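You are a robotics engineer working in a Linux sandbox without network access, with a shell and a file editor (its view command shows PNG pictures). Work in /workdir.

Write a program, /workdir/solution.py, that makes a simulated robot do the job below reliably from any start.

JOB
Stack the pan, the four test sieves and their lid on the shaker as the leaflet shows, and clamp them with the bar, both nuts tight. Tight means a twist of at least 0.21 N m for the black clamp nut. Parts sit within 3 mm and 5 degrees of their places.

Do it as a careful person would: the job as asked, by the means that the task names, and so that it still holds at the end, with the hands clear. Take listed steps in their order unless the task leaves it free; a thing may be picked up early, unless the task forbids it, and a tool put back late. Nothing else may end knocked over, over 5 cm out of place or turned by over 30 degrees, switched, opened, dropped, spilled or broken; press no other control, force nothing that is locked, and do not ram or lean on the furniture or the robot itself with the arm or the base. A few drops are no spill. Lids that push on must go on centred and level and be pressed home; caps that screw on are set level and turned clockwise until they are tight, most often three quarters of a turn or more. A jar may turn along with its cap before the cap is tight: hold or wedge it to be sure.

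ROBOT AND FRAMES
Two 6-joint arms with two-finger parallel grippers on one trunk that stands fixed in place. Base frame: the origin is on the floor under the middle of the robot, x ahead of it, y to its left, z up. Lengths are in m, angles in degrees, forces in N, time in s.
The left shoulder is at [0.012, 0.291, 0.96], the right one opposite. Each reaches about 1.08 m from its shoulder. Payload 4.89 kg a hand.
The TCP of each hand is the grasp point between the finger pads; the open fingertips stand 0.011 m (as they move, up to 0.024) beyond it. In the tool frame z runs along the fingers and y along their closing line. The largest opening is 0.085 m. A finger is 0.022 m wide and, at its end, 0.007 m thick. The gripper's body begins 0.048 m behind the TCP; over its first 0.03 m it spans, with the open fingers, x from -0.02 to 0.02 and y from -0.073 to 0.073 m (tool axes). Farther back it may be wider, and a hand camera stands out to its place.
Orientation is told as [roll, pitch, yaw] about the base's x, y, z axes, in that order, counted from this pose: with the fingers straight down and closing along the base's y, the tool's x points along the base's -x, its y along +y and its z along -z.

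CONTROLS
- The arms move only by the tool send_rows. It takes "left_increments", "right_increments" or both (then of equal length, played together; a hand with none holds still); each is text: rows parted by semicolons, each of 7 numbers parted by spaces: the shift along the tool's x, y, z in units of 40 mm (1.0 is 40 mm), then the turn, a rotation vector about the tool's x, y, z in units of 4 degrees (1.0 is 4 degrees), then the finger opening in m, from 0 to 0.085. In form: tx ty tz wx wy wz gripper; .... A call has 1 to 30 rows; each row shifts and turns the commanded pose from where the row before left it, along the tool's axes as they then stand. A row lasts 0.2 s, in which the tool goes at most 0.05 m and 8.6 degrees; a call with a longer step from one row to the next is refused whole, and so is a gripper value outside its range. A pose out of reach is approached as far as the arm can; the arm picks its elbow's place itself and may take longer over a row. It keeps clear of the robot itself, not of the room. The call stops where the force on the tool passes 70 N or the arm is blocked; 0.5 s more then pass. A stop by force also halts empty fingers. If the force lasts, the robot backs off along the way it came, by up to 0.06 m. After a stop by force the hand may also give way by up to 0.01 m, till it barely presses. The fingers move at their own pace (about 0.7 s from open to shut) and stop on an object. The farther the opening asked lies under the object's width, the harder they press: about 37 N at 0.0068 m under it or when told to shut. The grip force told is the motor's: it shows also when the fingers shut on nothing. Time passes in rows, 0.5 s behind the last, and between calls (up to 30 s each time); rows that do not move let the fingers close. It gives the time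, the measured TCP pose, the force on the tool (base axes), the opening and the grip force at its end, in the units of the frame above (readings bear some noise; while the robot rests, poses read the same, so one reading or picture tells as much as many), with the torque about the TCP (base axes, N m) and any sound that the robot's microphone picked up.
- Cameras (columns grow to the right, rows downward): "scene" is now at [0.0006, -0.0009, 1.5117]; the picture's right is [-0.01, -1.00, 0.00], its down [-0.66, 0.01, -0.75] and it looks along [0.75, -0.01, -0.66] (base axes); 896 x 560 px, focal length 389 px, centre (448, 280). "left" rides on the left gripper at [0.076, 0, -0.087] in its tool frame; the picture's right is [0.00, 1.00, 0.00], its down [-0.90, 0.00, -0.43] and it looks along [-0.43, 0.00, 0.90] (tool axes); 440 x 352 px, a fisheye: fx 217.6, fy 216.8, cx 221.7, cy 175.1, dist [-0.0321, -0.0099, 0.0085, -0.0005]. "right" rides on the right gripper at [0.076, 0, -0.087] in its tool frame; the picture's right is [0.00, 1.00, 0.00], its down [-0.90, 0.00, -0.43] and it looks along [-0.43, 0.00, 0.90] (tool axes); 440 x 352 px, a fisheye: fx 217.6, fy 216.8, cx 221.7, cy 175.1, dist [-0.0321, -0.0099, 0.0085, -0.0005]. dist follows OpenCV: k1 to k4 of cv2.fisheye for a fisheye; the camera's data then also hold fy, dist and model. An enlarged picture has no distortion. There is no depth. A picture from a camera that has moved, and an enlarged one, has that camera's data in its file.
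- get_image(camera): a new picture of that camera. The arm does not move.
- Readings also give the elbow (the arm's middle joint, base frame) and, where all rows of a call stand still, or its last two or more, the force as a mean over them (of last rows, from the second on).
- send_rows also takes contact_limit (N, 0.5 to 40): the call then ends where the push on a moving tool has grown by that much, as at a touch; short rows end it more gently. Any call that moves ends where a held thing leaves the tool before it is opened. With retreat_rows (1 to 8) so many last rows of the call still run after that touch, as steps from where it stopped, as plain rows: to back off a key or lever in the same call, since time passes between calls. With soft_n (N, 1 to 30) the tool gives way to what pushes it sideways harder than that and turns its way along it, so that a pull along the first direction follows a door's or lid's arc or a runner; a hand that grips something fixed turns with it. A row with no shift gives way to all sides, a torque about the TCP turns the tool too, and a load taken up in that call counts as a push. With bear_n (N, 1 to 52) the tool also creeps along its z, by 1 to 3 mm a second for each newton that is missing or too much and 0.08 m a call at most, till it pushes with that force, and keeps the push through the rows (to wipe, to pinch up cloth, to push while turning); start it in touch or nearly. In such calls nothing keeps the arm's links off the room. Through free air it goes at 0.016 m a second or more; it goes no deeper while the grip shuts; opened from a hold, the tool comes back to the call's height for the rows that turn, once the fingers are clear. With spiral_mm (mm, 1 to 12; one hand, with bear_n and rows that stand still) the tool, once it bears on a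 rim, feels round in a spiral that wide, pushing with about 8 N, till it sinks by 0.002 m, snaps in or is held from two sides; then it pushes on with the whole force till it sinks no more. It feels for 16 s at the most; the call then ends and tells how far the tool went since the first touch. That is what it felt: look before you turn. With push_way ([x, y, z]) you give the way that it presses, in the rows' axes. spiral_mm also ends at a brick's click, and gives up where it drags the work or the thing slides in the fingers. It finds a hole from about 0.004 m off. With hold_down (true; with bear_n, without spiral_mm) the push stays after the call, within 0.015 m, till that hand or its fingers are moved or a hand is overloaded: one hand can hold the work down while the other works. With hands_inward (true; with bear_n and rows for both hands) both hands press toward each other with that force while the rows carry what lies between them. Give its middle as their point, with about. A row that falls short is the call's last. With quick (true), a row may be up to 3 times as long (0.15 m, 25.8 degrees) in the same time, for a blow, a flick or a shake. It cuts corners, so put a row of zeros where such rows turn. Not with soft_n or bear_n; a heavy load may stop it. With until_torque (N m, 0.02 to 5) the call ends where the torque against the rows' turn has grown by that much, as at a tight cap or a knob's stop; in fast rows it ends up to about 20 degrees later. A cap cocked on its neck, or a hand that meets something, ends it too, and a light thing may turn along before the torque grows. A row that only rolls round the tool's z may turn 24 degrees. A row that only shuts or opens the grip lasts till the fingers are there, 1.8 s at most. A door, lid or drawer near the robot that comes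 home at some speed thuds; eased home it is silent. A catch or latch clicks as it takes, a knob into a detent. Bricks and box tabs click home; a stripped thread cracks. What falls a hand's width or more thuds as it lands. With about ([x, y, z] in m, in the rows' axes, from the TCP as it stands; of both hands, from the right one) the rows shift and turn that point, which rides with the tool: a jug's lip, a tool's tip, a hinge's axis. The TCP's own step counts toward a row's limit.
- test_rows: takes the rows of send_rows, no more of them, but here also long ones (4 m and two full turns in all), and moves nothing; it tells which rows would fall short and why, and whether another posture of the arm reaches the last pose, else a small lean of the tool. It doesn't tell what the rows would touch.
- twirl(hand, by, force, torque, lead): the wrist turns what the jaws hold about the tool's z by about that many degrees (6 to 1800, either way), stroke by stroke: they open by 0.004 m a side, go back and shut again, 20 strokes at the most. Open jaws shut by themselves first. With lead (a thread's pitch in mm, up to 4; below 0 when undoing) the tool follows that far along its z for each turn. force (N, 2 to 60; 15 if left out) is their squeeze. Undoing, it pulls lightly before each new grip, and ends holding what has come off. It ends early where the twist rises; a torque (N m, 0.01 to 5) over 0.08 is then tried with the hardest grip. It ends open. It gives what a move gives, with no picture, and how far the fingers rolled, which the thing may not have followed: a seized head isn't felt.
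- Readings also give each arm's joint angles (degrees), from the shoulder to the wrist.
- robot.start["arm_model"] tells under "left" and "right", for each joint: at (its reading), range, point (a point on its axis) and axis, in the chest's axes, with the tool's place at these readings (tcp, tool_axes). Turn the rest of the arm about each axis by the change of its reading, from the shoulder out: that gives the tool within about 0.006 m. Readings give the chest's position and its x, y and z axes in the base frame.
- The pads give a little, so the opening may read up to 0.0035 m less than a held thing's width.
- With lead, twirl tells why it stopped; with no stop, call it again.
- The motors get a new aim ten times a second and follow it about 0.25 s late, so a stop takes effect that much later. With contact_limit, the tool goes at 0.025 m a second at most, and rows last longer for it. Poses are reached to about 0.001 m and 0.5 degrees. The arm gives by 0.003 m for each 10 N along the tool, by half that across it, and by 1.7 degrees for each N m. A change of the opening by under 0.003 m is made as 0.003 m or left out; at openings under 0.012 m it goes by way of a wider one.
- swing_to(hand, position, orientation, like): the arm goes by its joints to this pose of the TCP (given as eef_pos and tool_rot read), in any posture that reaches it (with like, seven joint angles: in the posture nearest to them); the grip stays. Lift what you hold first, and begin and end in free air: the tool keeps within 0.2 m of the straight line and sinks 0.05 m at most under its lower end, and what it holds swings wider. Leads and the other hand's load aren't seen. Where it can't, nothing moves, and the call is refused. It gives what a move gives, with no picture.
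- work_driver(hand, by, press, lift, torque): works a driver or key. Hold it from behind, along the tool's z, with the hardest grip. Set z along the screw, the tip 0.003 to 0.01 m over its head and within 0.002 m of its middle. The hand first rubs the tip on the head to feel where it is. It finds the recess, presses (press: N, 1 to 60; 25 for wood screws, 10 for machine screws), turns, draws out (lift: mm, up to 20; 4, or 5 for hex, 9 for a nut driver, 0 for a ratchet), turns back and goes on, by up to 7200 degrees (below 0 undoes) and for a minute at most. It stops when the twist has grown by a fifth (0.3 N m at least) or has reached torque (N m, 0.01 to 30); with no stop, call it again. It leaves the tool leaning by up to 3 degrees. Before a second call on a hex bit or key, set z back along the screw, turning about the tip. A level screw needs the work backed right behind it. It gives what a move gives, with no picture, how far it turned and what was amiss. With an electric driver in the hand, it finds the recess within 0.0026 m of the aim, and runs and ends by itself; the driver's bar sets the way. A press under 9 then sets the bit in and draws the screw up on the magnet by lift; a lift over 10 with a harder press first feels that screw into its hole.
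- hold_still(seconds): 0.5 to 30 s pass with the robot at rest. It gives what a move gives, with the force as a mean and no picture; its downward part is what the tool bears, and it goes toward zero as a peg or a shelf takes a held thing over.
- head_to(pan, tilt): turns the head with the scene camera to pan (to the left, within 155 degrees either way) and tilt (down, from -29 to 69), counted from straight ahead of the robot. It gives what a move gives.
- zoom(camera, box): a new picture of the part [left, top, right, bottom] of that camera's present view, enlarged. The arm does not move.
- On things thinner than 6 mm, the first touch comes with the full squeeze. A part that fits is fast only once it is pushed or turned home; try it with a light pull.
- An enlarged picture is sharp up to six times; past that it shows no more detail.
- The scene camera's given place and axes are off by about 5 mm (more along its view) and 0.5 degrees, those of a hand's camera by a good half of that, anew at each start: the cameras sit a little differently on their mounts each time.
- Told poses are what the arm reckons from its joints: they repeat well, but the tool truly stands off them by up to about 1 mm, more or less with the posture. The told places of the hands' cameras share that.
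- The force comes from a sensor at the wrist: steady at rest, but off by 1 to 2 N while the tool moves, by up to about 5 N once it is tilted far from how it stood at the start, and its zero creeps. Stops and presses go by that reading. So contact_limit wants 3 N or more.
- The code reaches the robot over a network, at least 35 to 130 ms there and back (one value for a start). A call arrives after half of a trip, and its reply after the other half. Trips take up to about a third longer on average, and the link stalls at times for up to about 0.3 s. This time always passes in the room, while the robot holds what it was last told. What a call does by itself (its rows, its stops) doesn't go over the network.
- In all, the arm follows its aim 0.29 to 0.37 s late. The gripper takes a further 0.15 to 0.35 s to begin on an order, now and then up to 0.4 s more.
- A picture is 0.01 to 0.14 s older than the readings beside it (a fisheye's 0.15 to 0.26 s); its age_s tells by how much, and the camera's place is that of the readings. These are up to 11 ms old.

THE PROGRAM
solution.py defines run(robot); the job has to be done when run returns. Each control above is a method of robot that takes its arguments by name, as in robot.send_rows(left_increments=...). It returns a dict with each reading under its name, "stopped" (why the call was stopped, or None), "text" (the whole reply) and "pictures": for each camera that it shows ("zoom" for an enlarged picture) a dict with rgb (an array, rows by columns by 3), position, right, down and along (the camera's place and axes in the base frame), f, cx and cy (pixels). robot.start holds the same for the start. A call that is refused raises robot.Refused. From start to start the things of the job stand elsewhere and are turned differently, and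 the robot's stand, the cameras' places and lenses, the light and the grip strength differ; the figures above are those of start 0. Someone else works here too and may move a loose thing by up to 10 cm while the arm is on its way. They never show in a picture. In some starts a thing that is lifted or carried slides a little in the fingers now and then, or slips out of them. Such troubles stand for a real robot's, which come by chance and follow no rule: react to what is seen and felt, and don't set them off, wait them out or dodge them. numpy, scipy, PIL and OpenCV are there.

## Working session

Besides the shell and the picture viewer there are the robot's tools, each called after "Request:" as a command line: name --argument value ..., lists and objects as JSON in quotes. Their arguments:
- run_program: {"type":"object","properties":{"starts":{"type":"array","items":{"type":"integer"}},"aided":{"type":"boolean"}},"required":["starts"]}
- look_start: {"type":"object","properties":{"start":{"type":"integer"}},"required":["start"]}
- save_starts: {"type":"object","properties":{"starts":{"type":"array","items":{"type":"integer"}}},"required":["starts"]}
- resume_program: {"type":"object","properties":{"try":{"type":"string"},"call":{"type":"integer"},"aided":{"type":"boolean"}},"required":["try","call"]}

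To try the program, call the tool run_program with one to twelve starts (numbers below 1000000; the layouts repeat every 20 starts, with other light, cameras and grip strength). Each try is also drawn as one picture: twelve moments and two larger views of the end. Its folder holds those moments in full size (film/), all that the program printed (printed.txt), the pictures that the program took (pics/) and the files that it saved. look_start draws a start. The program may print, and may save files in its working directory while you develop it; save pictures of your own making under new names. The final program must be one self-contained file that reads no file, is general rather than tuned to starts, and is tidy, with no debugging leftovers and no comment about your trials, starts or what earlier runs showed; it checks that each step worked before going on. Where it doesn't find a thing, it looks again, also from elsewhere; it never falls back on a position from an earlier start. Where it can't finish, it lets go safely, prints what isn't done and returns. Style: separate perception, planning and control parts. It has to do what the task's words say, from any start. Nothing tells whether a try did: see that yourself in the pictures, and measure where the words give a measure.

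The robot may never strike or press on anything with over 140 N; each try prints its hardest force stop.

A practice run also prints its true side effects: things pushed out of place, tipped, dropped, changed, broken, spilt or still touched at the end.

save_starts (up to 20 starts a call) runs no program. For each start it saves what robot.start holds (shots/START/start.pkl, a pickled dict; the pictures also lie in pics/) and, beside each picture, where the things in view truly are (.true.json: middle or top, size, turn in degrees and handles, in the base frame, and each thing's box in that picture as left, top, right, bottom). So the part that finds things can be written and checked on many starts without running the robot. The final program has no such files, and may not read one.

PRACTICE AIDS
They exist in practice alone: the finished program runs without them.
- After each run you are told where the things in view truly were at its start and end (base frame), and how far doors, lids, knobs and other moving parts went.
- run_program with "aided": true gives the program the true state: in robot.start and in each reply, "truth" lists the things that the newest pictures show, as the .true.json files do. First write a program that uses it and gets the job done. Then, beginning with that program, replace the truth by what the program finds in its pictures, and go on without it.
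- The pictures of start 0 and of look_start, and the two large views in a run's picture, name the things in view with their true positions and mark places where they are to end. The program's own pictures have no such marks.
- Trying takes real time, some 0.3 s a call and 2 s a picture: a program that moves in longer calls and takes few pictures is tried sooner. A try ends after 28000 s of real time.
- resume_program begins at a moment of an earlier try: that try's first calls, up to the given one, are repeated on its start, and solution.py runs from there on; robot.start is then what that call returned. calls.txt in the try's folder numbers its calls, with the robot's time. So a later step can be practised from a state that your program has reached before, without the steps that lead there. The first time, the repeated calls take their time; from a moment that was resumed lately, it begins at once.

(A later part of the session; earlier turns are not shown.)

```bash
cd /workdir; cat src/e_job.py; cat dev/drop.py; cat dev/dbg.py; cat dev/landed.sh; cat dev/sub.py
```

```text
# ======================================================================================
# The job
# ======================================================================================

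BENCH_MIDDLE, BENCH_HALF = (0.85, 0.03), (0.33, 0.62)
LIKELY_FROM_HEAD, LIKELY_FROM_HAND, LIKELY_LEANING, WELL_SUPPORTED = 0.75, 0.6, 0.7, 0.4
RUN_DOWN = dict(zip(NUTS, (THREAD_RUN - 0.0006, THREAD_RUN - 0.0001)))
NEARLY_HOME = THREAD_RUN - 0.0025
FEELING_ROUND = np.vstack([np.zeros((2, 3)), 0.0015 * spokes(6), 0.003 * spokes(8)])
ATTEMPTS = 6


@dataclass
class Load:
    """A part in the hand: its pose in the tool frame, and where it was taken from."""

    name: str
    hold: Pose
    origin: Pose


class Bench:
    """What is known of the shaker and the parts."""

    def __init__(self):
        self.shaker = None
        self.loose, self.placed, self.thread_start, self.tight = {}, {}, {}, set()

    def solids(self, handling=None):
        """All obstacles; while a part is handled, the fingers may come close to it and to what bears it."""
        if self.shaker is None:
            return []
        solids = fixed_solids(self.shaker, handling is not None)
        for name, pose in {**self.loose, **self.placed}.items():
            solids += part_solids(name, pose, name == handling or (handling is not None and name in self.placed))
        return solids

    def taken(self, but):
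        """Where a loose part can't be."""
        others = [part_solids(name, pose)[0] for name, pose in {**self.loose, **self.placed}.items() if name != but]
        return fixed_solids(self.shaker)[1:] + others

    def resting_height(self, name):
        kind = kind_of(name)
        return self.shaker.position[2] - PLATE_HEIGHT + kind.height + REST_HEIGHT * (kind is BAR)

    def lies_flat(self, name, pose):
        return pose.lean < 3 and abs(pose.position[2] - self.resting_height(name)) < 0.007

    def on_shaker(self, pose):
        x, y, z = self.shaker.inward(pose.position)
        return np.hypot(x, y) < 0.11 and z > 0

    def seat_of(self, name):
        """A part of the stack goes onto the one beneath it, a trifle nearer to the shaker's axis."""
        seat = self.shaker @ Pose(SEATS[name])
        if name in BENEATH:
            offset = self.placed[BENEATH[name]].position - self.shaker.outward(SEATS[BENEATH[name]])
            seat = seat.shifted(offset - np.clip(offset, -0.0003, 0.0003))
        return seat

    def undone(self):
        return [f"the {name} is not in place" for name in SEATS if name not in self.placed] + [
            f"the {name} is not tight" for name in NUTS if name not in self.tight
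        ]


def seated(name, pose, seat):
    kind, (x, y, z) = kind_of(name), seat.inward(pose.position)
    return np.hypot(x, y) < 0.005 and -0.004 < z < kind.most_rise and pose.lean < kind.most_lean


class Job:
    """The steps of the work. One arm works at a time."""

    def __init__(self, robot):
        self.robot, self.bench = robot, Bench()
        self.arms = {hand: Arm(robot, hand) for hand in SIDE}
        self.scene = Camera(robot, "scene")
        self.arm, self.load, self.astray = self.arms["left"], None, set()

    # ---- the arms ----

    def park(self, arm):
        goal = Pose(np.array([0.5, 0.58 * SIDE[arm.name], 1.12]), FINGERS_DOWN)
        if np.linalg.norm(arm.aim.position - goal.position) > 0.02:
            arm.travel(goal, self.bench.solids())

    def park_both(self):
        for arm in sorted(self.arms.values(), key=lambda arm: arm is not self.arm):
            self.park(arm)

    def send(self, hand, goal, opening):
        """Bring an empty hand to goal, with the other out of its way."""
        for arm in self.arms.values():
            if arm.name != hand:
                self.park(arm)
        self.arm = self.arms[hand]
        self.arm.opening = opening
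        self.arm.travel(goal, self.bench.solids())

    # ---- looking ----

    def bench_from_head(self):
        self.park_both()
        self.scene.wide()
        corners = np.array([(x, y, 0) for x in (-0.9, 0.9) for y in (-0.05, 0.9)])
        middle = np.array([*BENCH_MIDDLE, BENCH_HEIGHT])
        views = [self.scene.enlarged(middle + corners * (*BENCH_HALF, 0) * (1, side, 1)) for side in (1, -1)]
        return Overhead(views, BENCH_MIDDLE, BENCH_HALF)

    def find_shaker(self):
        for pan, tilt in ((0, 42), (12, 48), (-12, 36)):
            self.robot.head_to(pan=pan, tilt=tilt)
            pose, likeness = self.bench_from_head().find("shaker", BENCH_HEIGHT + PLATE_HEIGHT)
            if likeness > LIKELY_FROM_HEAD:
                self.bench.shaker = pose
                return
        raise Trouble("the shaker is not to be seen")

    def calibrate(self):
        """Look at the empty shaker from all round, to find it and how each hand's camera sits on its mount."""
        box = [(x, y, 0) for x in (-0.08, 0.08) for y in (-0.11, 0.11)] + [(0, y, ROD_LENGTH) for y in (-0.09, 0.09)]
        bench = self.bench
        from_head = bench.shaker
        for hand, arm in self.arms.items():
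            views = []
            for yaw, tilt in ((80, -15), (20, 25), (-30, 10), (-90, 18)):
                target = bench.shaker.position + 0.03 * Z
                self.send(hand, viewpoint(hand, target, yaw * SIDE[hand], tilt, 0.33, bench.solids()), FULLY_OPEN)
                if bench.shaker is from_head:
                    bench.shaker = Overhead([arm.wide()], target[:2], (0.16, 0.19)).find("shaker", from_head.position[2])[0]
                views.append(arm.enlarged(bench.shaker.outward(box)))
            freedom = [0.003, 0.003, 0.0003, 0, 0, 1]
            fit = fit_outline(views, shaker_outline, bench.shaker, freedom, [0.003] * 3 + [0.3] * 3)
            if fit.support < WELL_SUPPORTED:
                raise Trouble(f"the {hand} camera does not make out the shaker")
            arm.mount = fit.mount
            if hand == "left":
                bench.shaker = fit.pose
            else:
                arm.rebase(bench.shaker.position - fit.pose.position)
        self.scene.bias = self.scene.bias + (bench.shaker.position - from_head.position) * [1, 1, 0]

    def survey(self, missing=None):
        """Find from the head what is still to be placed; for a missing part, even a poor likeness is worth a look."""
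        bench, overhead = self.bench, self.bench_from_head()
        known, bench.loose = bench.loose, {}
        for name in SEARCH_ORDER:
            if name not in bench.placed:
                pose, likeness = overhead.find(name, bench.resting_height(name), bench.taken(name))
                if likeness > (0.45 if name == missing else LIKELY_FROM_HEAD):
                    bench.loose[name] = pose
        nuts = [name for name in NUTS if name in bench.loose]
        bench.loose.update(zip(nuts, sorted((bench.loose[name] for name in nuts), key=lambda pose: -pose.position[1])))
        bench.loose = {**known, **bench.loose}

    def measure(self, name, pose, *freedom, fitter=fit_part):
        """The pose of a part that lies near pose, from a close look."""
        kind = kind_of(name)
        fit = fitter(self.arm.close_view(name, pose), kind, pose, *freedom)
        if fit.support < kind.least_support:
            raise Trouble(f"the {name} is not where it was expected")
        return fit.pose

    def overhead(self, near):
        return Overhead([self.arm.wide()], near.position[:2], (0.22, 0.22))

    def sight(self, name, near, lean=3):
        """The pose of a loose part that lies about level somewhere round the pose near."""
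        bench = self.bench
        if bench.on_shaker(near):
            pose, likeness = self.overhead(near).find(name, near.position[2], within=0.04, favour=0.1)
        else:
            pose, likeness = self.overhead(near).find(name, bench.resting_height(name), bench.taken(name), favour=0.2)
        if likeness < LIKELY_FROM_HAND:
            raise Trouble(f"the {name} is not where it was")
        return self.measure(name, pose, 0.0025, lean, 0.005 if lean or name == "bar" else 0.001)

    def sight_leaning(self, name, near):
        """The pose of a part that has come to rest on other things round the pose near."""
        kind, taken = kind_of(name), self.bench.taken(name)
        floor = max(near.position[2] - kind.height - 0.02, self.bench.shaker.position[2] - PLATE_HEIGHT)
        pose, likeness = self.overhead(near).find_leaning(name, floor, taken)
        if likeness > LIKELY_LEANING:
            pose = self.measure(name, pose, fitter=fit_leaning_part)
            if not sunk_in(taken, kind, pose.position):
                return pose
        raise Trouble(f"the {name} is not to be seen")

    def places_to_search(self, name):
        """Where a part was last, then where the head sees it, then all over the bench."""
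        bench = self.bench
        seat, height = bench.seat_of(name).position, bench.resting_height(name)
        last = bench.loose.pop(name).position if name in bench.loose else np.array([*BENCH_MIDDLE, 0])
        if np.linalg.norm(last - seat) < 0.1:
            yield seat
        yield np.array([*last[:2], height])
        self.survey(name)
        if name in bench.loose:
            yield bench.loose.pop(name).position
        spots = [np.array([x, y, height]) for x in (0.7, 0.95) for y in (-0.45, -0.2, 0.25, 0.5)]
        yield from sorted(spots, key=lambda spot: np.linalg.norm(spot - last))

    def search(self, name):
        """Find a part; where it lies oddly, make sure from a second point of view."""
        bench = self.bench
        for place in self.places_to_search(name):
            for sight in (self.sight, self.sight_leaning):
                with suppress(Trouble):
                    self.send(*lookout(place, bench.solids()), FULLY_OPEN)
                    pose = sight(name, Pose(place))
                    if not bench.lies_flat(name, pose) and not seated(name, pose, bench.seat_of(name)):
                        self.send(*lookout(pose.position, bench.solids(), tilt=-20), FULLY_OPEN)
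                        pose = self.measure(name, pose, 0.002, 2)
                    bench.loose[name] = pose
                    return
        raise Trouble(f"the {name} is nowhere to be seen")

    def sight_seat(self, name, grip):
        """Measure a seat from where the part will be held over it: the camera's errors then cancel."""
        bench, kind = self.bench, kind_of(name)
        seat = spun(bench.seat_of(name), grip.seat_yaw)
        if bench.on_shaker(bench.loose[name]):
            return seat
        self.send(grip.hand, (seat @ grip.grasp).shifted(kind.hover * Z), kind.opening)
        if name in BENEATH:
            beneath = BENEATH[name]
            bench.placed[beneath] = self.measure(beneath, bench.placed[beneath], 0.0015, 0.5)
            return spun(bench.seat_of(name), grip.seat_yaw)
        if kind is RING:
            outline, marks, size = shaker_outline, [0 * Z], 0.08
        else:
            sides = (1, -1) if kind is BAR else (np.sign(SEATS[name][1]),)
            outline, marks, size = rod_tips_outline, [side * ROD_OFFSET * Y + ROD_LENGTH * Z for side in sides], 0.02
        views = [self.arm.enlarged(bench.shaker.outward(mark + size * spokes(16))) for mark in marks]
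        freedom = [0.0012, 0.0012, 0.0003 if kind is NUT else 0.001, 0, 0, 0.3 * (kind is BAR)]
        fit = fit_outline(views, outline, bench.shaker, freedom)
        return fit.pose @ bench.shaker.inverse() @ seat if fit.support > WELL_SUPPORTED else seat

    # ---- moving parts ----

    def approach(self, name):
        """Bring a hand over a loose part; give the part's pose, the hand's pose on it, and the seat."""
        bench, kind = self.bench, kind_of(name)
        sighted_for = seat = None
        for _ in range(4):
            before = bench.loose[name]
            grip = plan_grip(name, before, bench.seat_of(name), bench.solids(name))
            if sighted_for != (grip.hand, grip.seat_yaw, *grip.grasp.position):
                sighted_for, seat = (grip.hand, grip.seat_yaw, *grip.grasp.position), self.sight_seat(name, grip)
            self.send(grip.hand, (spun(before, grip.pick_yaw) @ grip.grasp).shifted(APPROACH * before.up), kind.opening)
            flat = bench.lies_flat(name, before)
            part = bench.loose[name] = self.sight(name, before, lean=0) if flat else self.measure(name, before, 0.002, 2)
            turn = wrapped(part.yaw - grip.pick_yaw, 180) if kind is BAR else 0
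            part = spun(part, grip.pick_yaw + turn)
            goal = part @ grip.grasp
            clear = np.isfinite(strain_of(grip.hand, [goal], bench.solids(name), kind.opening)[0])
            if clear and abs(turn) < 8 and np.linalg.norm(part.position - before.position) < 0.012:
                return part, goal, seat
        raise Trouble(f"the {name} does not stay put")

    def pick(self, name, part, goal):
        arm = self.arm
        stopped = arm.straight(goal.shifted(0.033 * part.up), step=0.008, rest=0, contact_limit=6)
        if stopped or arm.straight(goal, step=0.005, contact_limit=6):
            raise Trouble(f"the fingers met something on their way to the {name}")
        arm.set_opening(0)
        if not arm.holds(kind_of(name)):
            raise Trouble(f"the fingers missed the {name}")
        self.load = Load(name, arm.pose.inverse() @ part, part)
        del self.bench.loose[name]
        arm.straight(goal.shifted(APPROACH * Z), step=0.012)
        self.check_load()

    def check_load(self):
        """See that the part is still held, and how it sits in the fingers; give its pose."""
        arm, load = self.arm, self.load
        if not arm.holds(kind_of(load.name)):
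            raise Trouble(f"the {load.name} has slipped out of the fingers")
        pose = self.measure(load.name, arm.pose @ load.hold, fitter=fit_held_part)
        load.hold = arm.pose.inverse() @ pose
        return pose

    def carry(self, place, height):
        """Bring the held part to height over place."""
        load = self.load
        goal = (place @ load.hold.inverse()).shifted(height * Z)
        self.arm.travel(goal, self.bench.solids(), load_balls(load.name, load.hold))

    def set_down(self, goal, height):
        """Lower the hand from height over goal till the held part rests; give the part's pose."""
        self.arm.straight(goal.shifted(height * Z), step=0.002, turn=1)
        self.arm.straight(goal.shifted(-0.003 * Z), step=0.002, contact_limit=8)
        return self.check_load()

    def lower(self, name, seat):
        """Set the held part into its seat; while it catches on an edge, try again a little aside."""
        hover = kind_of(name).hover
        for offset in FEELING_ROUND:
            self.check_load()
            goal = seat.shifted(offset) @ self.load.hold.inverse()
            if seated(name, self.set_down(goal, hover - 0.004), seat):
                return goal
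            self.arm.straight(goal.shifted(hover * Z), step=0.004)
        raise Trouble(f"the {name} does not go into its seat")

    def centre(self, goal):
        """Move a held part of the stack onto the shaker's axis, so that the play between the parts does not add up."""
        pose = self.arm.pose @ self.load.hold
        for _ in range(2):
            miss = (self.bench.shaker.position - pose.position) * [1, 1, 0]
            if np.linalg.norm(miss) > 0.001:
                goal = goal.shifted(0.8 * miss)
                pose = self.set_down(goal, 0.003)

    def release(self):
        """Let go of the held part and draw the hand up; the part counts as loose."""
        arm, load, self.load = self.arm, self.load, None
        self.bench.loose[load.name] = arm.pose @ load.hold
        arm.ease()
        arm.set_opening(kind_of(load.name).opening)
        arm.rise(APPROACH, rest=2)

    def install(self, name):
        """Bring a part to its seat."""
        bench = self.bench
        if name in self.astray or name not in bench.loose:
            self.search(name)
        self.astray.add(name)
        seat = bench.seat_of(name)
        if not seated(name, bench.loose[name], seat):
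            part, goal, seat = self.approach(name)
            self.pick(name, part, goal)
            self.carry(seat, kind_of(name).hover)
            goal = self.lower(name, seat)
            if name in STACK:
                self.centre(goal)
            elif name == "bar":
                self.arm.work_down()
            self.release()
            bench.loose[name] = self.measure(name, bench.loose[name], 0.001, 2, 0.002)
            if not seated(name, bench.loose[name], seat):
                raise Trouble(f"the {name} did not stay in its seat")
        pose = bench.loose.pop(name)
        bench.placed[name] = Pose(np.array([*pose.position[:2], bench.seat_of(name).position[2]])) if name in NUTS else pose

    def withdraw(self, name):
        """After a mishap: set down what is held, open the fingers and draw the hand up."""
        arm, load = self.arm, self.load
        if load:
            if arm.holds(kind_of(name)):
                with suppress(Trouble):
                    arm.rise(0.02)
                    self.carry(load.origin, APPROACH)
            if arm.holds(kind_of(name)):
                drop = (arm.pose @ load.hold).position[2] - self.bench.resting_height(name) + 0.005
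                arm.straight(arm.aim.shifted(-drop * Z), step=0.004, contact_limit=8)
            self.release()
        elif name:
            arm.set_opening(max(arm.opening, kind_of(name).opening))
            arm.rise(0.03)

    # ---- the clamp ----

    @contextmanager
    def spanner_on(self, name):
        """Put a hand round a nut that is on its rod, and take it away afterwards."""
        bench = self.bench
        strokes = plan_strokes(bench.placed[name], bench.solids(name))
        spanner = Spanner(self.arms[strokes.hand], bench.placed[name], strokes)
        self.send(strokes.hand, spanner.pose_at(0).shifted(0.03 * Z), Spanner.OPEN)
        if self.arm.straight(spanner.pose_at(0), step=0.005, contact_limit=8):
            raise Trouble(f"the fingers met something on their way to the {name}")
        try:
            yield spanner
        finally:
            bench.placed[name] = Pose(spanner.centre)
        self.arm.rise(0.03, rest=2)

    def descent(self, name, spanner):
        """How far a nut has come down its thread, by comparing with the first look at it."""
        spanner.swing(0)
        height = self.measure(name, Pose(spanner.centre), 0.001, 0, 0.002).position[2]
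        return self.bench.thread_start.setdefault(name, height) - height

    def run_down(self, name):
        """Screw a nut down till it is just short of the bar: one nut alone would tip the bar."""
        with self.spanner_on(name) as spanner:
            descent = self.descent(name, spanner)
            for _ in range(2):
                if RUN_DOWN[name] - descent > 0.0008:
                    spanner.centre[2] = self.bench.seat_of(name).position[2] - descent
                    spanner.run_down(RUN_DOWN[name] - descent)
                    descent = self.descent(name, spanner)
            if descent < NEARLY_HOME:
                raise Trouble(f"the {name} does not run down its thread")

    def tighten(self, name):
        self.bench.tight.discard(name)
        with self.spanner_on(name) as spanner:
            twist = spanner.tighten()
            if twist < 1.05 * TIGHT:
                raise Trouble(f"the {name} stands a twist of only {twist:.2f} N m")
            if self.descent(name, spanner) < NEARLY_HOME:
                raise Trouble(f"the {name} stands too high")
        self.bench.tight.add(name)
        print(f"the {name} stands a twist of {twist:.2f} N m")

    # ---- the whole ----

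    def attempt(self, step, name=None):
        """Do a step; after a mishap, withdraw and do it again."""
        for _ in range(ATTEMPTS):
            try:
                return step(name) if name else step()
            except (Trouble, self.robot.Refused) as trouble:
                print(f"{trouble}; trying again")
                self.withdraw(name)
        raise Trouble(f"{ATTEMPTS} attempts have failed")

    def do(self):
        for step in (self.find_shaker, self.calibrate, self.survey):
            self.attempt(step)
        for name in SEATS:
            self.attempt(self.install, name)
            if name in NUTS:
                self.attempt(self.run_down, name)
        for name in (*NUTS, NUTS[0]):
            self.attempt(self.tighten, name)


def run(robot):
    job = Job(robot)
    for part_of_job in (job.do, job.park_both):
        try:
            part_of_job()
        except (Trouble, robot.Refused) as trouble:
            print(f"Giving up: {trouble}")
    print("; ".join(job.bench.undone()) or "The stack is clamped.")

# forced drops in mid-carry, to practise the recovery
Job.run_down=Job.tighten=lambda s,n:None
_carry=Job.carry;_dropped={};ATTEMPTS=5;ROWS=(2,8);TIMES=1;SEED=0
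KEY=dict(pan='pan',lid='lid',bar='clamp bar',nut='nut')
def _dropcarry(s,place,height):
    n=s.load.name;a=s.arm
    if _dropped.get(n,0)>=TIMES: return _carry(s,place,height)
    _dropped[n]=_dropped.get(n,0)+1
    rng=np.random.default_rng(SEED+int(1e4*s.robot.start['left_eef_pos'][0])*100+list(SEATS).index(n)+10*_dropped[n])
    goal=(place@s.load.hold.inverse()).shifted(height*Z)
    pts=sampled(plan_route(a.name,a.aim,goal,s.bench.solids(),a.width,load_balls(n,s.load.hold)),.025,6)
    k=min(int(rng.integers(*ROWS)),len(pts)-1);rows=[]
    for i,p in enumerate(pts[:k+3]):
        pose=Pose(p[:3],tool_axes(p[3:]));step,a.aim=a.aim.inverse()@pose,pose
        rows.append(" ".join(f"{v:.5f}" for v in (*step.position/0.04,*turn_of(step.axes)/4,0 if i<k else kind_of(n).width+.008)))
    a.reply=a.robot.send_rows(**{f"{a.name}_increments":";".join(rows)});a.reset_aim();a.opening=1e-9
    say('DROP',_N[0],n,k,pts[k][:3]);_LAST[0]=n
    raise Trouble('')
_LAST=[None]
Job.carry=_dropcarry
def print(*a):
    say('PRINT',_N[0],*a)
    if not str(a[0]).startswith(';'): _bi.print(str(a[0])[:60])
_sight=Job.sight
def _sight2(s,name,near,**k):
    try: return _sight(s,name,near,**k)
    finally:
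        if _LAST[0]:
            T=[t for t in s.robot.truth if KEY.get(name.split()[0],name) in t['name']]
            if T:
                t=min(T,key=lambda t:np.linalg.norm(t['centre']-near.position));say('LANDED',_N[0],name,t['centre'],'tilt',t['tilt'],t['foot_top_z']);_LAST[0]=None
Job.sight=_sight2


import pickle as _pk, time as _time, traceback as _tb, builtins as _bi
from PIL import Image as _Im
np.set_printoptions(precision=4,suppress=True,linewidth=200)
_log=open('log.txt','w');_N=[0];SAVE=True;_SPY=[None]
def say(*a): _bi.print(*[np.round(x,2) if isinstance(x,np.ndarray) and np.abs(x).max()>2 else x for x in a],file=_log,flush=True)
def print(*a): say('PRINT',_N[0],*a);_bi.print(*a)
class Spy:
    def __init__(s,r): s.r=r;s.start=r.start;s.Refused=r.Refused;s.truth=r.start.get('truth');s.last=None;_SPY[0]=s
    def __getattr__(s,name):
        def call(**kw):
            _N[0]+=1;t=getattr(s.r,name)(**kw)
            if t.get('truth') is not None: s.truth=t['truth']
            if name in('send_rows','hold_still','twirl'):
                h='left' if 'left_increments' in kw else 'right' if 'right_increments' in kw else kw.get('hand',s.last or 'left');s.last=h
                rows=kw.get(h+'_increments','');o={k:v for k,v in kw.items() if 'increments' not in k}
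                say(' #%d %.1f %s %s n%d'%(_N[0],t['clock'],name[:4],h[0],len(rows.split(';'))),o or '',t[h+'_eef_pos'],t[h+'_tool_rot'],'F',t[h+'_force'],'T',t[h+'_torque'],'w',t[h+'_width'],t[h+'_grip_force'],
                    ' | '.join(l[:300] for l in t['text'].split('\n') if not l.startswith(('left','right','chest','head','clock'))))
            return t
        return call
def flat(p): return p and (p.position,p.axes)
def keep(view,name,**extra):
    _Im.fromarray(view.picture['rgb']).save(name+'.png')
    _pk.dump(dict(picture={k:v for k,v in view.picture.items() if k!='rgb'},camera=flat(view.camera),hand=flat(view.hand),opening=view.opening,truth=_SPY[0].truth,**extra),open(name+'.pk','wb'))
def near_truth(p,key):
    T=[t for t in _SPY[0].truth or [] if any(k in t['name'] for k in dict(rin=('test sieve','pan'),lid=('lid',),bar=('clamp bar',),nut=('nut',)).get(key,()))]
    top=lambda t:np.array([*t['centre'][:2],t['foot_top_z'][1]-(.024 if key=='lid' else 0)])
    if not T: return ''
    t=min(T,key=lambda t:np.linalg.norm(top(t)-p.position));return 'err %s tilt %s'%(np.round((p.position-top(t))*1000,1),t.get('tilt'))
_fit=fit_outline;_QUIET=False
def fit_outline(views,outline_from,pose,freedom,*a):
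    r=_fit(views,outline_from,pose,freedom,*a)
    if _QUIET: return r
    nm=getattr(outline_from,'__name__','x')[:3]
    say('  fit',_N[0],nm,'at',r.pose.position,'d',np.round((r.pose.position-pose.position)*1000,1),np.round(turn_of(r.pose.axes@pose.axes.T),1),'lean %.1f sup %.2f'%(r.pose.lean,r.support),*((r.mount.position*1000,turn_of(r.mount.axes)) if a else ()),near_truth(r.pose,nm))
    if SAVE:
        for i,v in enumerate(views): keep(v,'v%03d_%s%d'%(_N[0],nm,i),start=flat(pose),fit=flat(r.pose),freedom=freedom)
    return r
_find=Overhead.find
def _f(s,name,height,*a,**k):
    r=_find(s,name,height,*a,**k);say('  find',_N[0],name,r[0].position,'%.0f'%r[0].yaw,'like %.2f'%r[1])
    if SAVE:
        for i,v in enumerate(s.views): keep(v,'v%03d_find%d'%(_N[0],i))
    return r
Overhead.find=_f
_pg=plan_grip
def plan_grip(name,*a,**k):
    g=_pg(name,*a,**k);say('PLAN',name,g.hand,'cost %.2f'%g.cost,'tool',np.round(tool_angles((turned(g.pick_yaw*Z)@g.grasp.axes))),np.round(tool_angles((turned(g.seat_yaw*Z)@g.grasp.axes))));return g
_ps=plan_strokes
def plan_strokes(*a):
    g=_ps(*a);say('STROKES',g.hand,g.middle,g.half,'cost %.1f'%g.cost,np.round(tool_angles(g.grasp.axes)));return g
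_seated=seated
def seated(name,pose,seat):
    r=_seated(name,pose,seat)
    if np.linalg.norm(pose.position-seat.position)<.05: say('SEAT',_N[0],name,np.round(seat.inward(pose.position)*1000,1),'lean %.1f'%pose.lean,r)
    return r
_TW=[];_tw=Spanner.twist.fget
def _twist(s): r=_tw(s);_TW.append(r);return r
Spanner.twist=property(_twist)
_hs=Spanner.hard_stroke
def _hard(s):
    _TW.clear();r=_hs(s);say('HARD',_N[0],np.round(_TW,2),'%.2f'%r);return r
Spanner.hard_stroke=_hard
_de=Job.descent
def _descent(s,name,sp):
    r=_de(s,name,sp);say('DESCENT',_N[0],name,'%.2f'%(r*1000));return r
Job.descent=_descent
_fh=fit_held_part
def _held(view,kind,pose):
    global _QUIET
    _QUIET=True;r=_fh(view,kind,pose);_QUIET=False;nm=OUTLINES[kind].__name__[:3]
    say('  held',_N[0],nm,'at',r.pose.position,'d',np.round((r.pose.position-pose.position)*1000,1),np.round(turn_of(r.pose.axes@pose.axes.T),1),'lean %.1f sup %.2f'%(r.pose.lean,r.support),near_truth(r.pose,nm))
    if SAVE: keep(view,'v%03d_%s0'%(_N[0],nm),start=flat(pose),fit=flat(r.pose),freedom=None)
    return r
fit_held_part=_held
def _state(s):
    b=s.bench
    return dict(shaker=flat(b.shaker),loose={k:flat(v) for k,v in b.loose.items()},placed={k:flat(v) for k,v in b.placed.items()},cams={c.name:(flat(c.mount),c.bias) for c in (*s.arms.values(),s.scene)},opening={h:a.opening for h,a in s.arms.items()},call=_N[0],arm=s.arm.name,astray=s.astray,thread=b.thread_start)
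Job.state=_state
def restored(robot,st):
    pics={}
    for c in('left','right','scene'): pics.update(robot.get_image(camera=c)['pictures'])
    robot.start['pictures']=pics
    j=Job(Spy(robot));b=j.bench;b.shaker=Pose(*st['shaker']);b.loose={k:Pose(*v) for k,v in st['loose'].items()};b.placed={k:Pose(*v) for k,v in st['placed'].items()}
    for h,a in j.arms.items(): a.mount=Pose(*st['cams'][h][0]);a.rebase(st['cams'][h][1]);a.opening=st['opening'][h]
    j.scene.bias=st['cams']['scene'][1];j.arm=j.arms[st['arm']];j.astray=st['astray'];b.thread_start=st.get('thread',{});return j
_att=Job.attempt
def _attempt(s,step,*a):
    say('==',step.__name__,*a,'from call',_N[0])
    if s.bench.shaker: _pk.dump(s.state(),open('state_%03d.pk'%_N[0],'wb'))
    r=_att(s,step,*a)
    if step.__name__=='survey': keep(s.scene.enlarged(np.array([(1.2,y,z) for y in(0.02,.48) for z in(.74,1.02)])),'leaflet')
    return r
Job.attempt=_attempt
_run=run
def run(robot):
    try: _run(Spy(robot))
    except Exception: say(_tb.format_exc());_bi.print(_tb.format_exc()[-300:])
_fol=Arm.follow
def _follow(s,poses,**o):
    r=_fol(s,poses,**o);say('   aim',np.round((poses[-1].position-s.pose.position)*1000,1),np.round(turn_of(poses[-1].axes@s.pose.axes.T),1),'stop' if r else '');return r
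Arm.follow=_follow

_fl=Overhead.find_leaning
def _fl2(s,name,*a):
    r=_fl(s,name,*a);say('  leaning',_N[0],name,r[0].position,'lean %.0f like %.2f'%(r[0].lean,r[1]))
    return r
Overhead.find_leaning=_fl2
_flp=fit_leaning_part
def _flp2(view,kind,pose):
    global _QUIET
    _QUIET=True;r=_flp(view,kind,pose);_QUIET=False;nm=OUTLINES[kind].__name__[:3]
    say('  leanfit',_N[0],nm,'at',r.pose.position,'d',np.round((r.pose.position-pose.position)*1000,1),'lean %.1f sup %.2f'%(r.pose.lean,r.support),near_truth(r.pose,nm))
    if SAVE: keep(view,'v%03d_%s0'%(_N[0],nm),start=flat(pose),fit=flat(r.pose),freedom=None)
    return r
fit_leaning_part=_flp2
grep -H LANDED runs/$1_*/log.txt | sed 's/runs\///; s/\/log.txt:LANDED//' | grep -v "tilt 0 \[0.74,"; grep LANDED runs/$1_*/log.txt | wc -l
A,B,C,D,J=['/workdir/src/'+f for f in('a_model.py','b_see.py','c_plan.py','d_act.py','e_job.py')]
def sub(path,a,b):
    s=open(path).read();assert s.count(a)==1,(path,a,s.count(a));open(path,'w').write(s.replace(a,b))
def between(path,a,b,new):
    s=open(path).read();assert s.count(a)==1,(a,s.count(a));i=s.index(a);j=s.index(b,i+1) if b else len(s);open(path,'w').write(s[:i]+new+s[j:])
```

```bash
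cd /workdir; ls runs | tail -30; grep -H "LANDED.* bar" runs/03[6-9]*/log.txt | sed 's/runs\///; s/\/log.txt:LANDED//'; cat dev/tumble.py; cat dev/nuts.py; cat dev/lib.py; cat dev/mont.py
```

```text
031_start37
032_start57
033_start37
034_start62
034_start63
034_start64
034_start65
034_start66
035_start67
035_start68
035_start69
035_start70
035_start71
035_start72
035_start73
035_start74
036_start100
036_start101
036_start102
036_start103
036_start104
036_start105
037_start100
037_start101
037_start103
037_start105
038_start106
038_start107
038_start108
038_start109
037_start100 298 bar [0.757, 0.054, 0.745] tilt 0 [0.74, 0.75]
037_start101 322 bar [0.721, 0.042, 0.755] tilt 165 [0.745, 0.764]
037_start103 290 bar [0.761, 0.052, 0.745] tilt 0 [0.74, 0.75]
037_start105 312 bar [0.762, 0.057, 0.745] tilt 0 [0.74, 0.75]

SAVE=False
def run(robot):
    r=Spy(robot);j=Job(r);b=j.bench
    b.shaker=Pose(np.array([.875,.05,.7925]));j.survey()
    rng=np.random.default_rng(int(1e4*robot.start['left_eef_pos'][0]))
    for name,key in(('nut left','nut'),('nut right','nut'),('lid','lid'),('bar','clamp bar')):
        kind=kind_of(name);origin=b.loose.pop(name);last=origin.position;out=[];flip=False
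        def true():
            j.send(*lookout(np.array([*last[:2],.75]),b.solids()),.085);j.arm.wide()
            T=[t for t in r.truth if key in t['name']]
            return min(T,key=lambda t:np.linalg.norm(t['centre'][:2]-last[:2]))
        try:
            t=true()
            for i in range(7):
                part=Pose(np.array([*t['centre'][:2],t['foot_top_z'][1]-(.024 if kind is LID else .005 if flip and kind is NUT else 0)]),turned((t['yaw']+90)*Z))
                if kind is NUT and flip: part=part.shifted(.003*Z)
                b.loose[name]=part;seat=b.seat_of(name) if kind is not LID else b.shaker@Pose(SEATS['lid'])
                g=plan_grip(name,origin,seat,b.solids(name));part=spun(part,g.pick_yaw if kind is not BAR else g.pick_yaw+wrapped(part.yaw-g.pick_yaw,180))
                goal=part@g.grasp;j.send(g.hand,goal.shifted(APPROACH*Z),kind.opening if kind is not BAR else .05);a=j.arm
                a.straight(goal,step=.008,contact_limit=8);a.set_opening(0);del b.loose[name]
                if not a.holds(kind): out.append('miss');a.set_opening(.06);a.rise(.05);break
                a.rise(APPROACH);load=load_balls(name,g.grasp.inverse())
                a.travel((spun(origin,g.pick_yaw)@g.grasp).shifted(APPROACH*Z),b.solids(),load)
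                pts=sampled(plan_route(a.name,a.aim,(spun(seat,g.seat_yaw)@g.grasp).shifted(kind.hover*Z),b.solids(),a.width,load),.025,6)
                k=min(int(rng.integers(1,7)),len(pts)-1);rows=[]
                for n,p in enumerate(pts[:k+3]):
                    pose=Pose(p[:3],tool_axes(p[3:]));step,a.aim=a.aim.inverse()@pose,pose
                    rows.append(" ".join(f"{v:.5f}" for v in (*step.position/0.04,*turn_of(step.axes)/4,0 if n<k else kind.width+.008)))
                a.reply=r.send_rows(**{f"{a.name}_increments":";".join(rows)});a.reset_aim();last=pts[k][:3];a.set_opening(kind.opening);a.rise(.03)
                t=true();tilt=180-t['tilt'] if flip else t['tilt'];flip=t['tilt']>90
                out.append('k%d:%d@%.2f,%.2f'%(k,tilt,*t['centre'][:2]));last=np.array(t['centre'])
                keep(j.arm.wide(),'t_%s%d'%(name.replace(' ',''),i));keep(j.arm.enlarged(np.array(t['centre'])+(kind.radius+kind.half[1]+.015)*spokes(8)),'z_%s%d'%(name.replace(' ',''),i))
                if 12<t['tilt']<168 or (flip and kind is LID) or t['centre'][2]<.7 or t['centre'][2]>.78: break
        except (Trouble,r.Refused,ValueError) as e:
            out.append(str(e)[:30]);j.arm.set_opening(.07);j.arm.rise(.04)
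        b.loose[name]=Pose(np.array([*last[:2],.76]))
        _bi.print(name,*out)
exec(open('/workdir/dev/lib.py').read())
def both(v,p,fr):
    global fit_part
    L=[];o=fit_part
    def f(*a): r=o(*a);L.append(r);return r
    fit_part=f;t=time.time();r=fit_fallen_nut(v,NUT,p,*fr);t=time.time()-t;fit_part=o
    side=max(L[2:],key=lambda f:f.support)
    return r,'up %.2f head %.2f side %.2f -> lean %.0f %.1fs'%(L[0].support,L[1].support,side.support,r.pose.lean,t)
for f in sorted(glob.glob('/workdir/runs/038*/z_nut*.pk')):
    v=loadview(f[:-3]);w=loadview(f[:-3].replace('z_nut','t_nut'));c=v.camera
    T=[t for t in v.d['truth'] if 'nut' in t['name']]
    if not T: continue
    t=min(T,key=lambda t:np.linalg.norm(v.project(np.array(t['centre']))-np.array(v.rgb.shape[1::-1])/2))
    p,l=Overhead([w],t['centre'][:2],(.04,.04)).find('nut left',.757)
    r,s=both(v,p,(.0025,3,.005));print(f[-22:],'tilt',t['tilt'],'like %.2f'%l,s,np.round((r.pose.outward(-.0085*Z)-t['centre'])*1000,1))
fs=[f for p in sys.argv[1].split(',') for f in sorted(glob.glob(f'/workdir/runs/{p}/v*_nut0.pk'))]
for f in fs:
    d=pickle.load(open(f,'rb'))
    if d['freedom'] is None or d['start'][0][2]>.77: continue
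    v=loadview(f[:-3]);r,s=both(v,Pose(*d['start']),(d['freedom'][0],d['freedom'][3],d['freedom'][2]));print(f[-22:],s)
import glob,pickle,json,sys,os,time
from PIL import Image
exec(''.join(open(f).read() for f in sorted(glob.glob('/workdir/src/*.py'))))
np.set_printoptions(precision=4,suppress=True,linewidth=200)
def loadview(path):
    d=pickle.load(open(path+'.pk','rb'));p=dict(d['picture'],rgb=np.array(Image.open(path+'.png').convert('RGB')))
    v=View(p,Pose(np.zeros(3)),np.zeros(3),d['hand'] and Pose(*d['hand']),d['opening']);v.camera=v.told=Pose(*d['camera']);v.d=d;return v
import sys
from PIL import Image
cols=int(sys.argv[1]);w=int(sys.argv[2]);fs=sys.argv[3:]
ims=[Image.open(f).convert('RGB') for f in fs]
ims=[i.resize((w,int(i.height*w/i.width)),Image.LANCZOS) for i in ims]
rows=[ims[i:i+cols] for i in range(0,len(ims),cols)]
W=Image.new('RGB',(cols*w,sum(max(i.height for i in r) for r in rows)));y=0
for r in rows:
    for k,i in enumerate(r): W.paste(i,(k*w,y))
    y+=max(i.height for i in r)
W.save('/workdir/tmp/a.png')
```

```bash
cd /workdir; ls runs/037_start100 | grep -E "v(29|30)" | head; ls runs/037_start101 | grep -E "v3[2-6]" | grep png; cat runs/038*/printed.txt; python3 dev/mont.py 2 700 runs/037_start100/v298_find0.png runs/037_start101/v322_find0.png
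```

```text
v292_bar0.pk
v292_bar0.png
v298_find0.pk
v298_find0.png
v302_find0.pk
v302_find0.png
v303_bar0.pk
v303_bar0.png
v305_bar0.pk
v305_bar0.png
v322_find0.png
v326_find0.png
v327_bar0.png
v330_rod0.png
v330_rod1.png
v332_find0.png
v333_bar0.png
v340_find0.png
v341_bar0.png
v343_bar0.png
v346_rod0.png
v346_rod1.png
v348_bar0.png
v355_find0.png
v356_bar0.png
v358_bar0.png
v361_rod0.png
v361_rod1.png
v363_bar0.png
nut left k6:0@0.76,0.14 k6:0@0.76,0.14 miss
nut right miss
lid k1:0@0.90,-0.18 k5:180@0.98,-0.13
bar k3:22@0.77,0.03
nut left miss
nut right k4:90@0.72,-0.14
lid k4:0@1.01,-0.13 k2:0@1.04,-0.17 k1:0@1.05,-0.18 k4:0@1.02,-0.13 k3:0@1.03,-0.18 k3:0@1.02,-0.17 k2:0@1.01,-0.17
bar k2:90@0.78,0.06
nut left k5:0@0.65,-0.11 k1:0@0.77,0.20 k1:0@0.77,0.19 min() iterable argument is emp
nut right min() iterable argument is emp
lid min() iterable argument is emp
bar min() iterable argument is emp
nut left k3:180@0.62,0.20 min() iterable argument is emp
nut right min() iterable argument is emp
lid min() iterable argument is emp
bar min() iterable argument is emp
```

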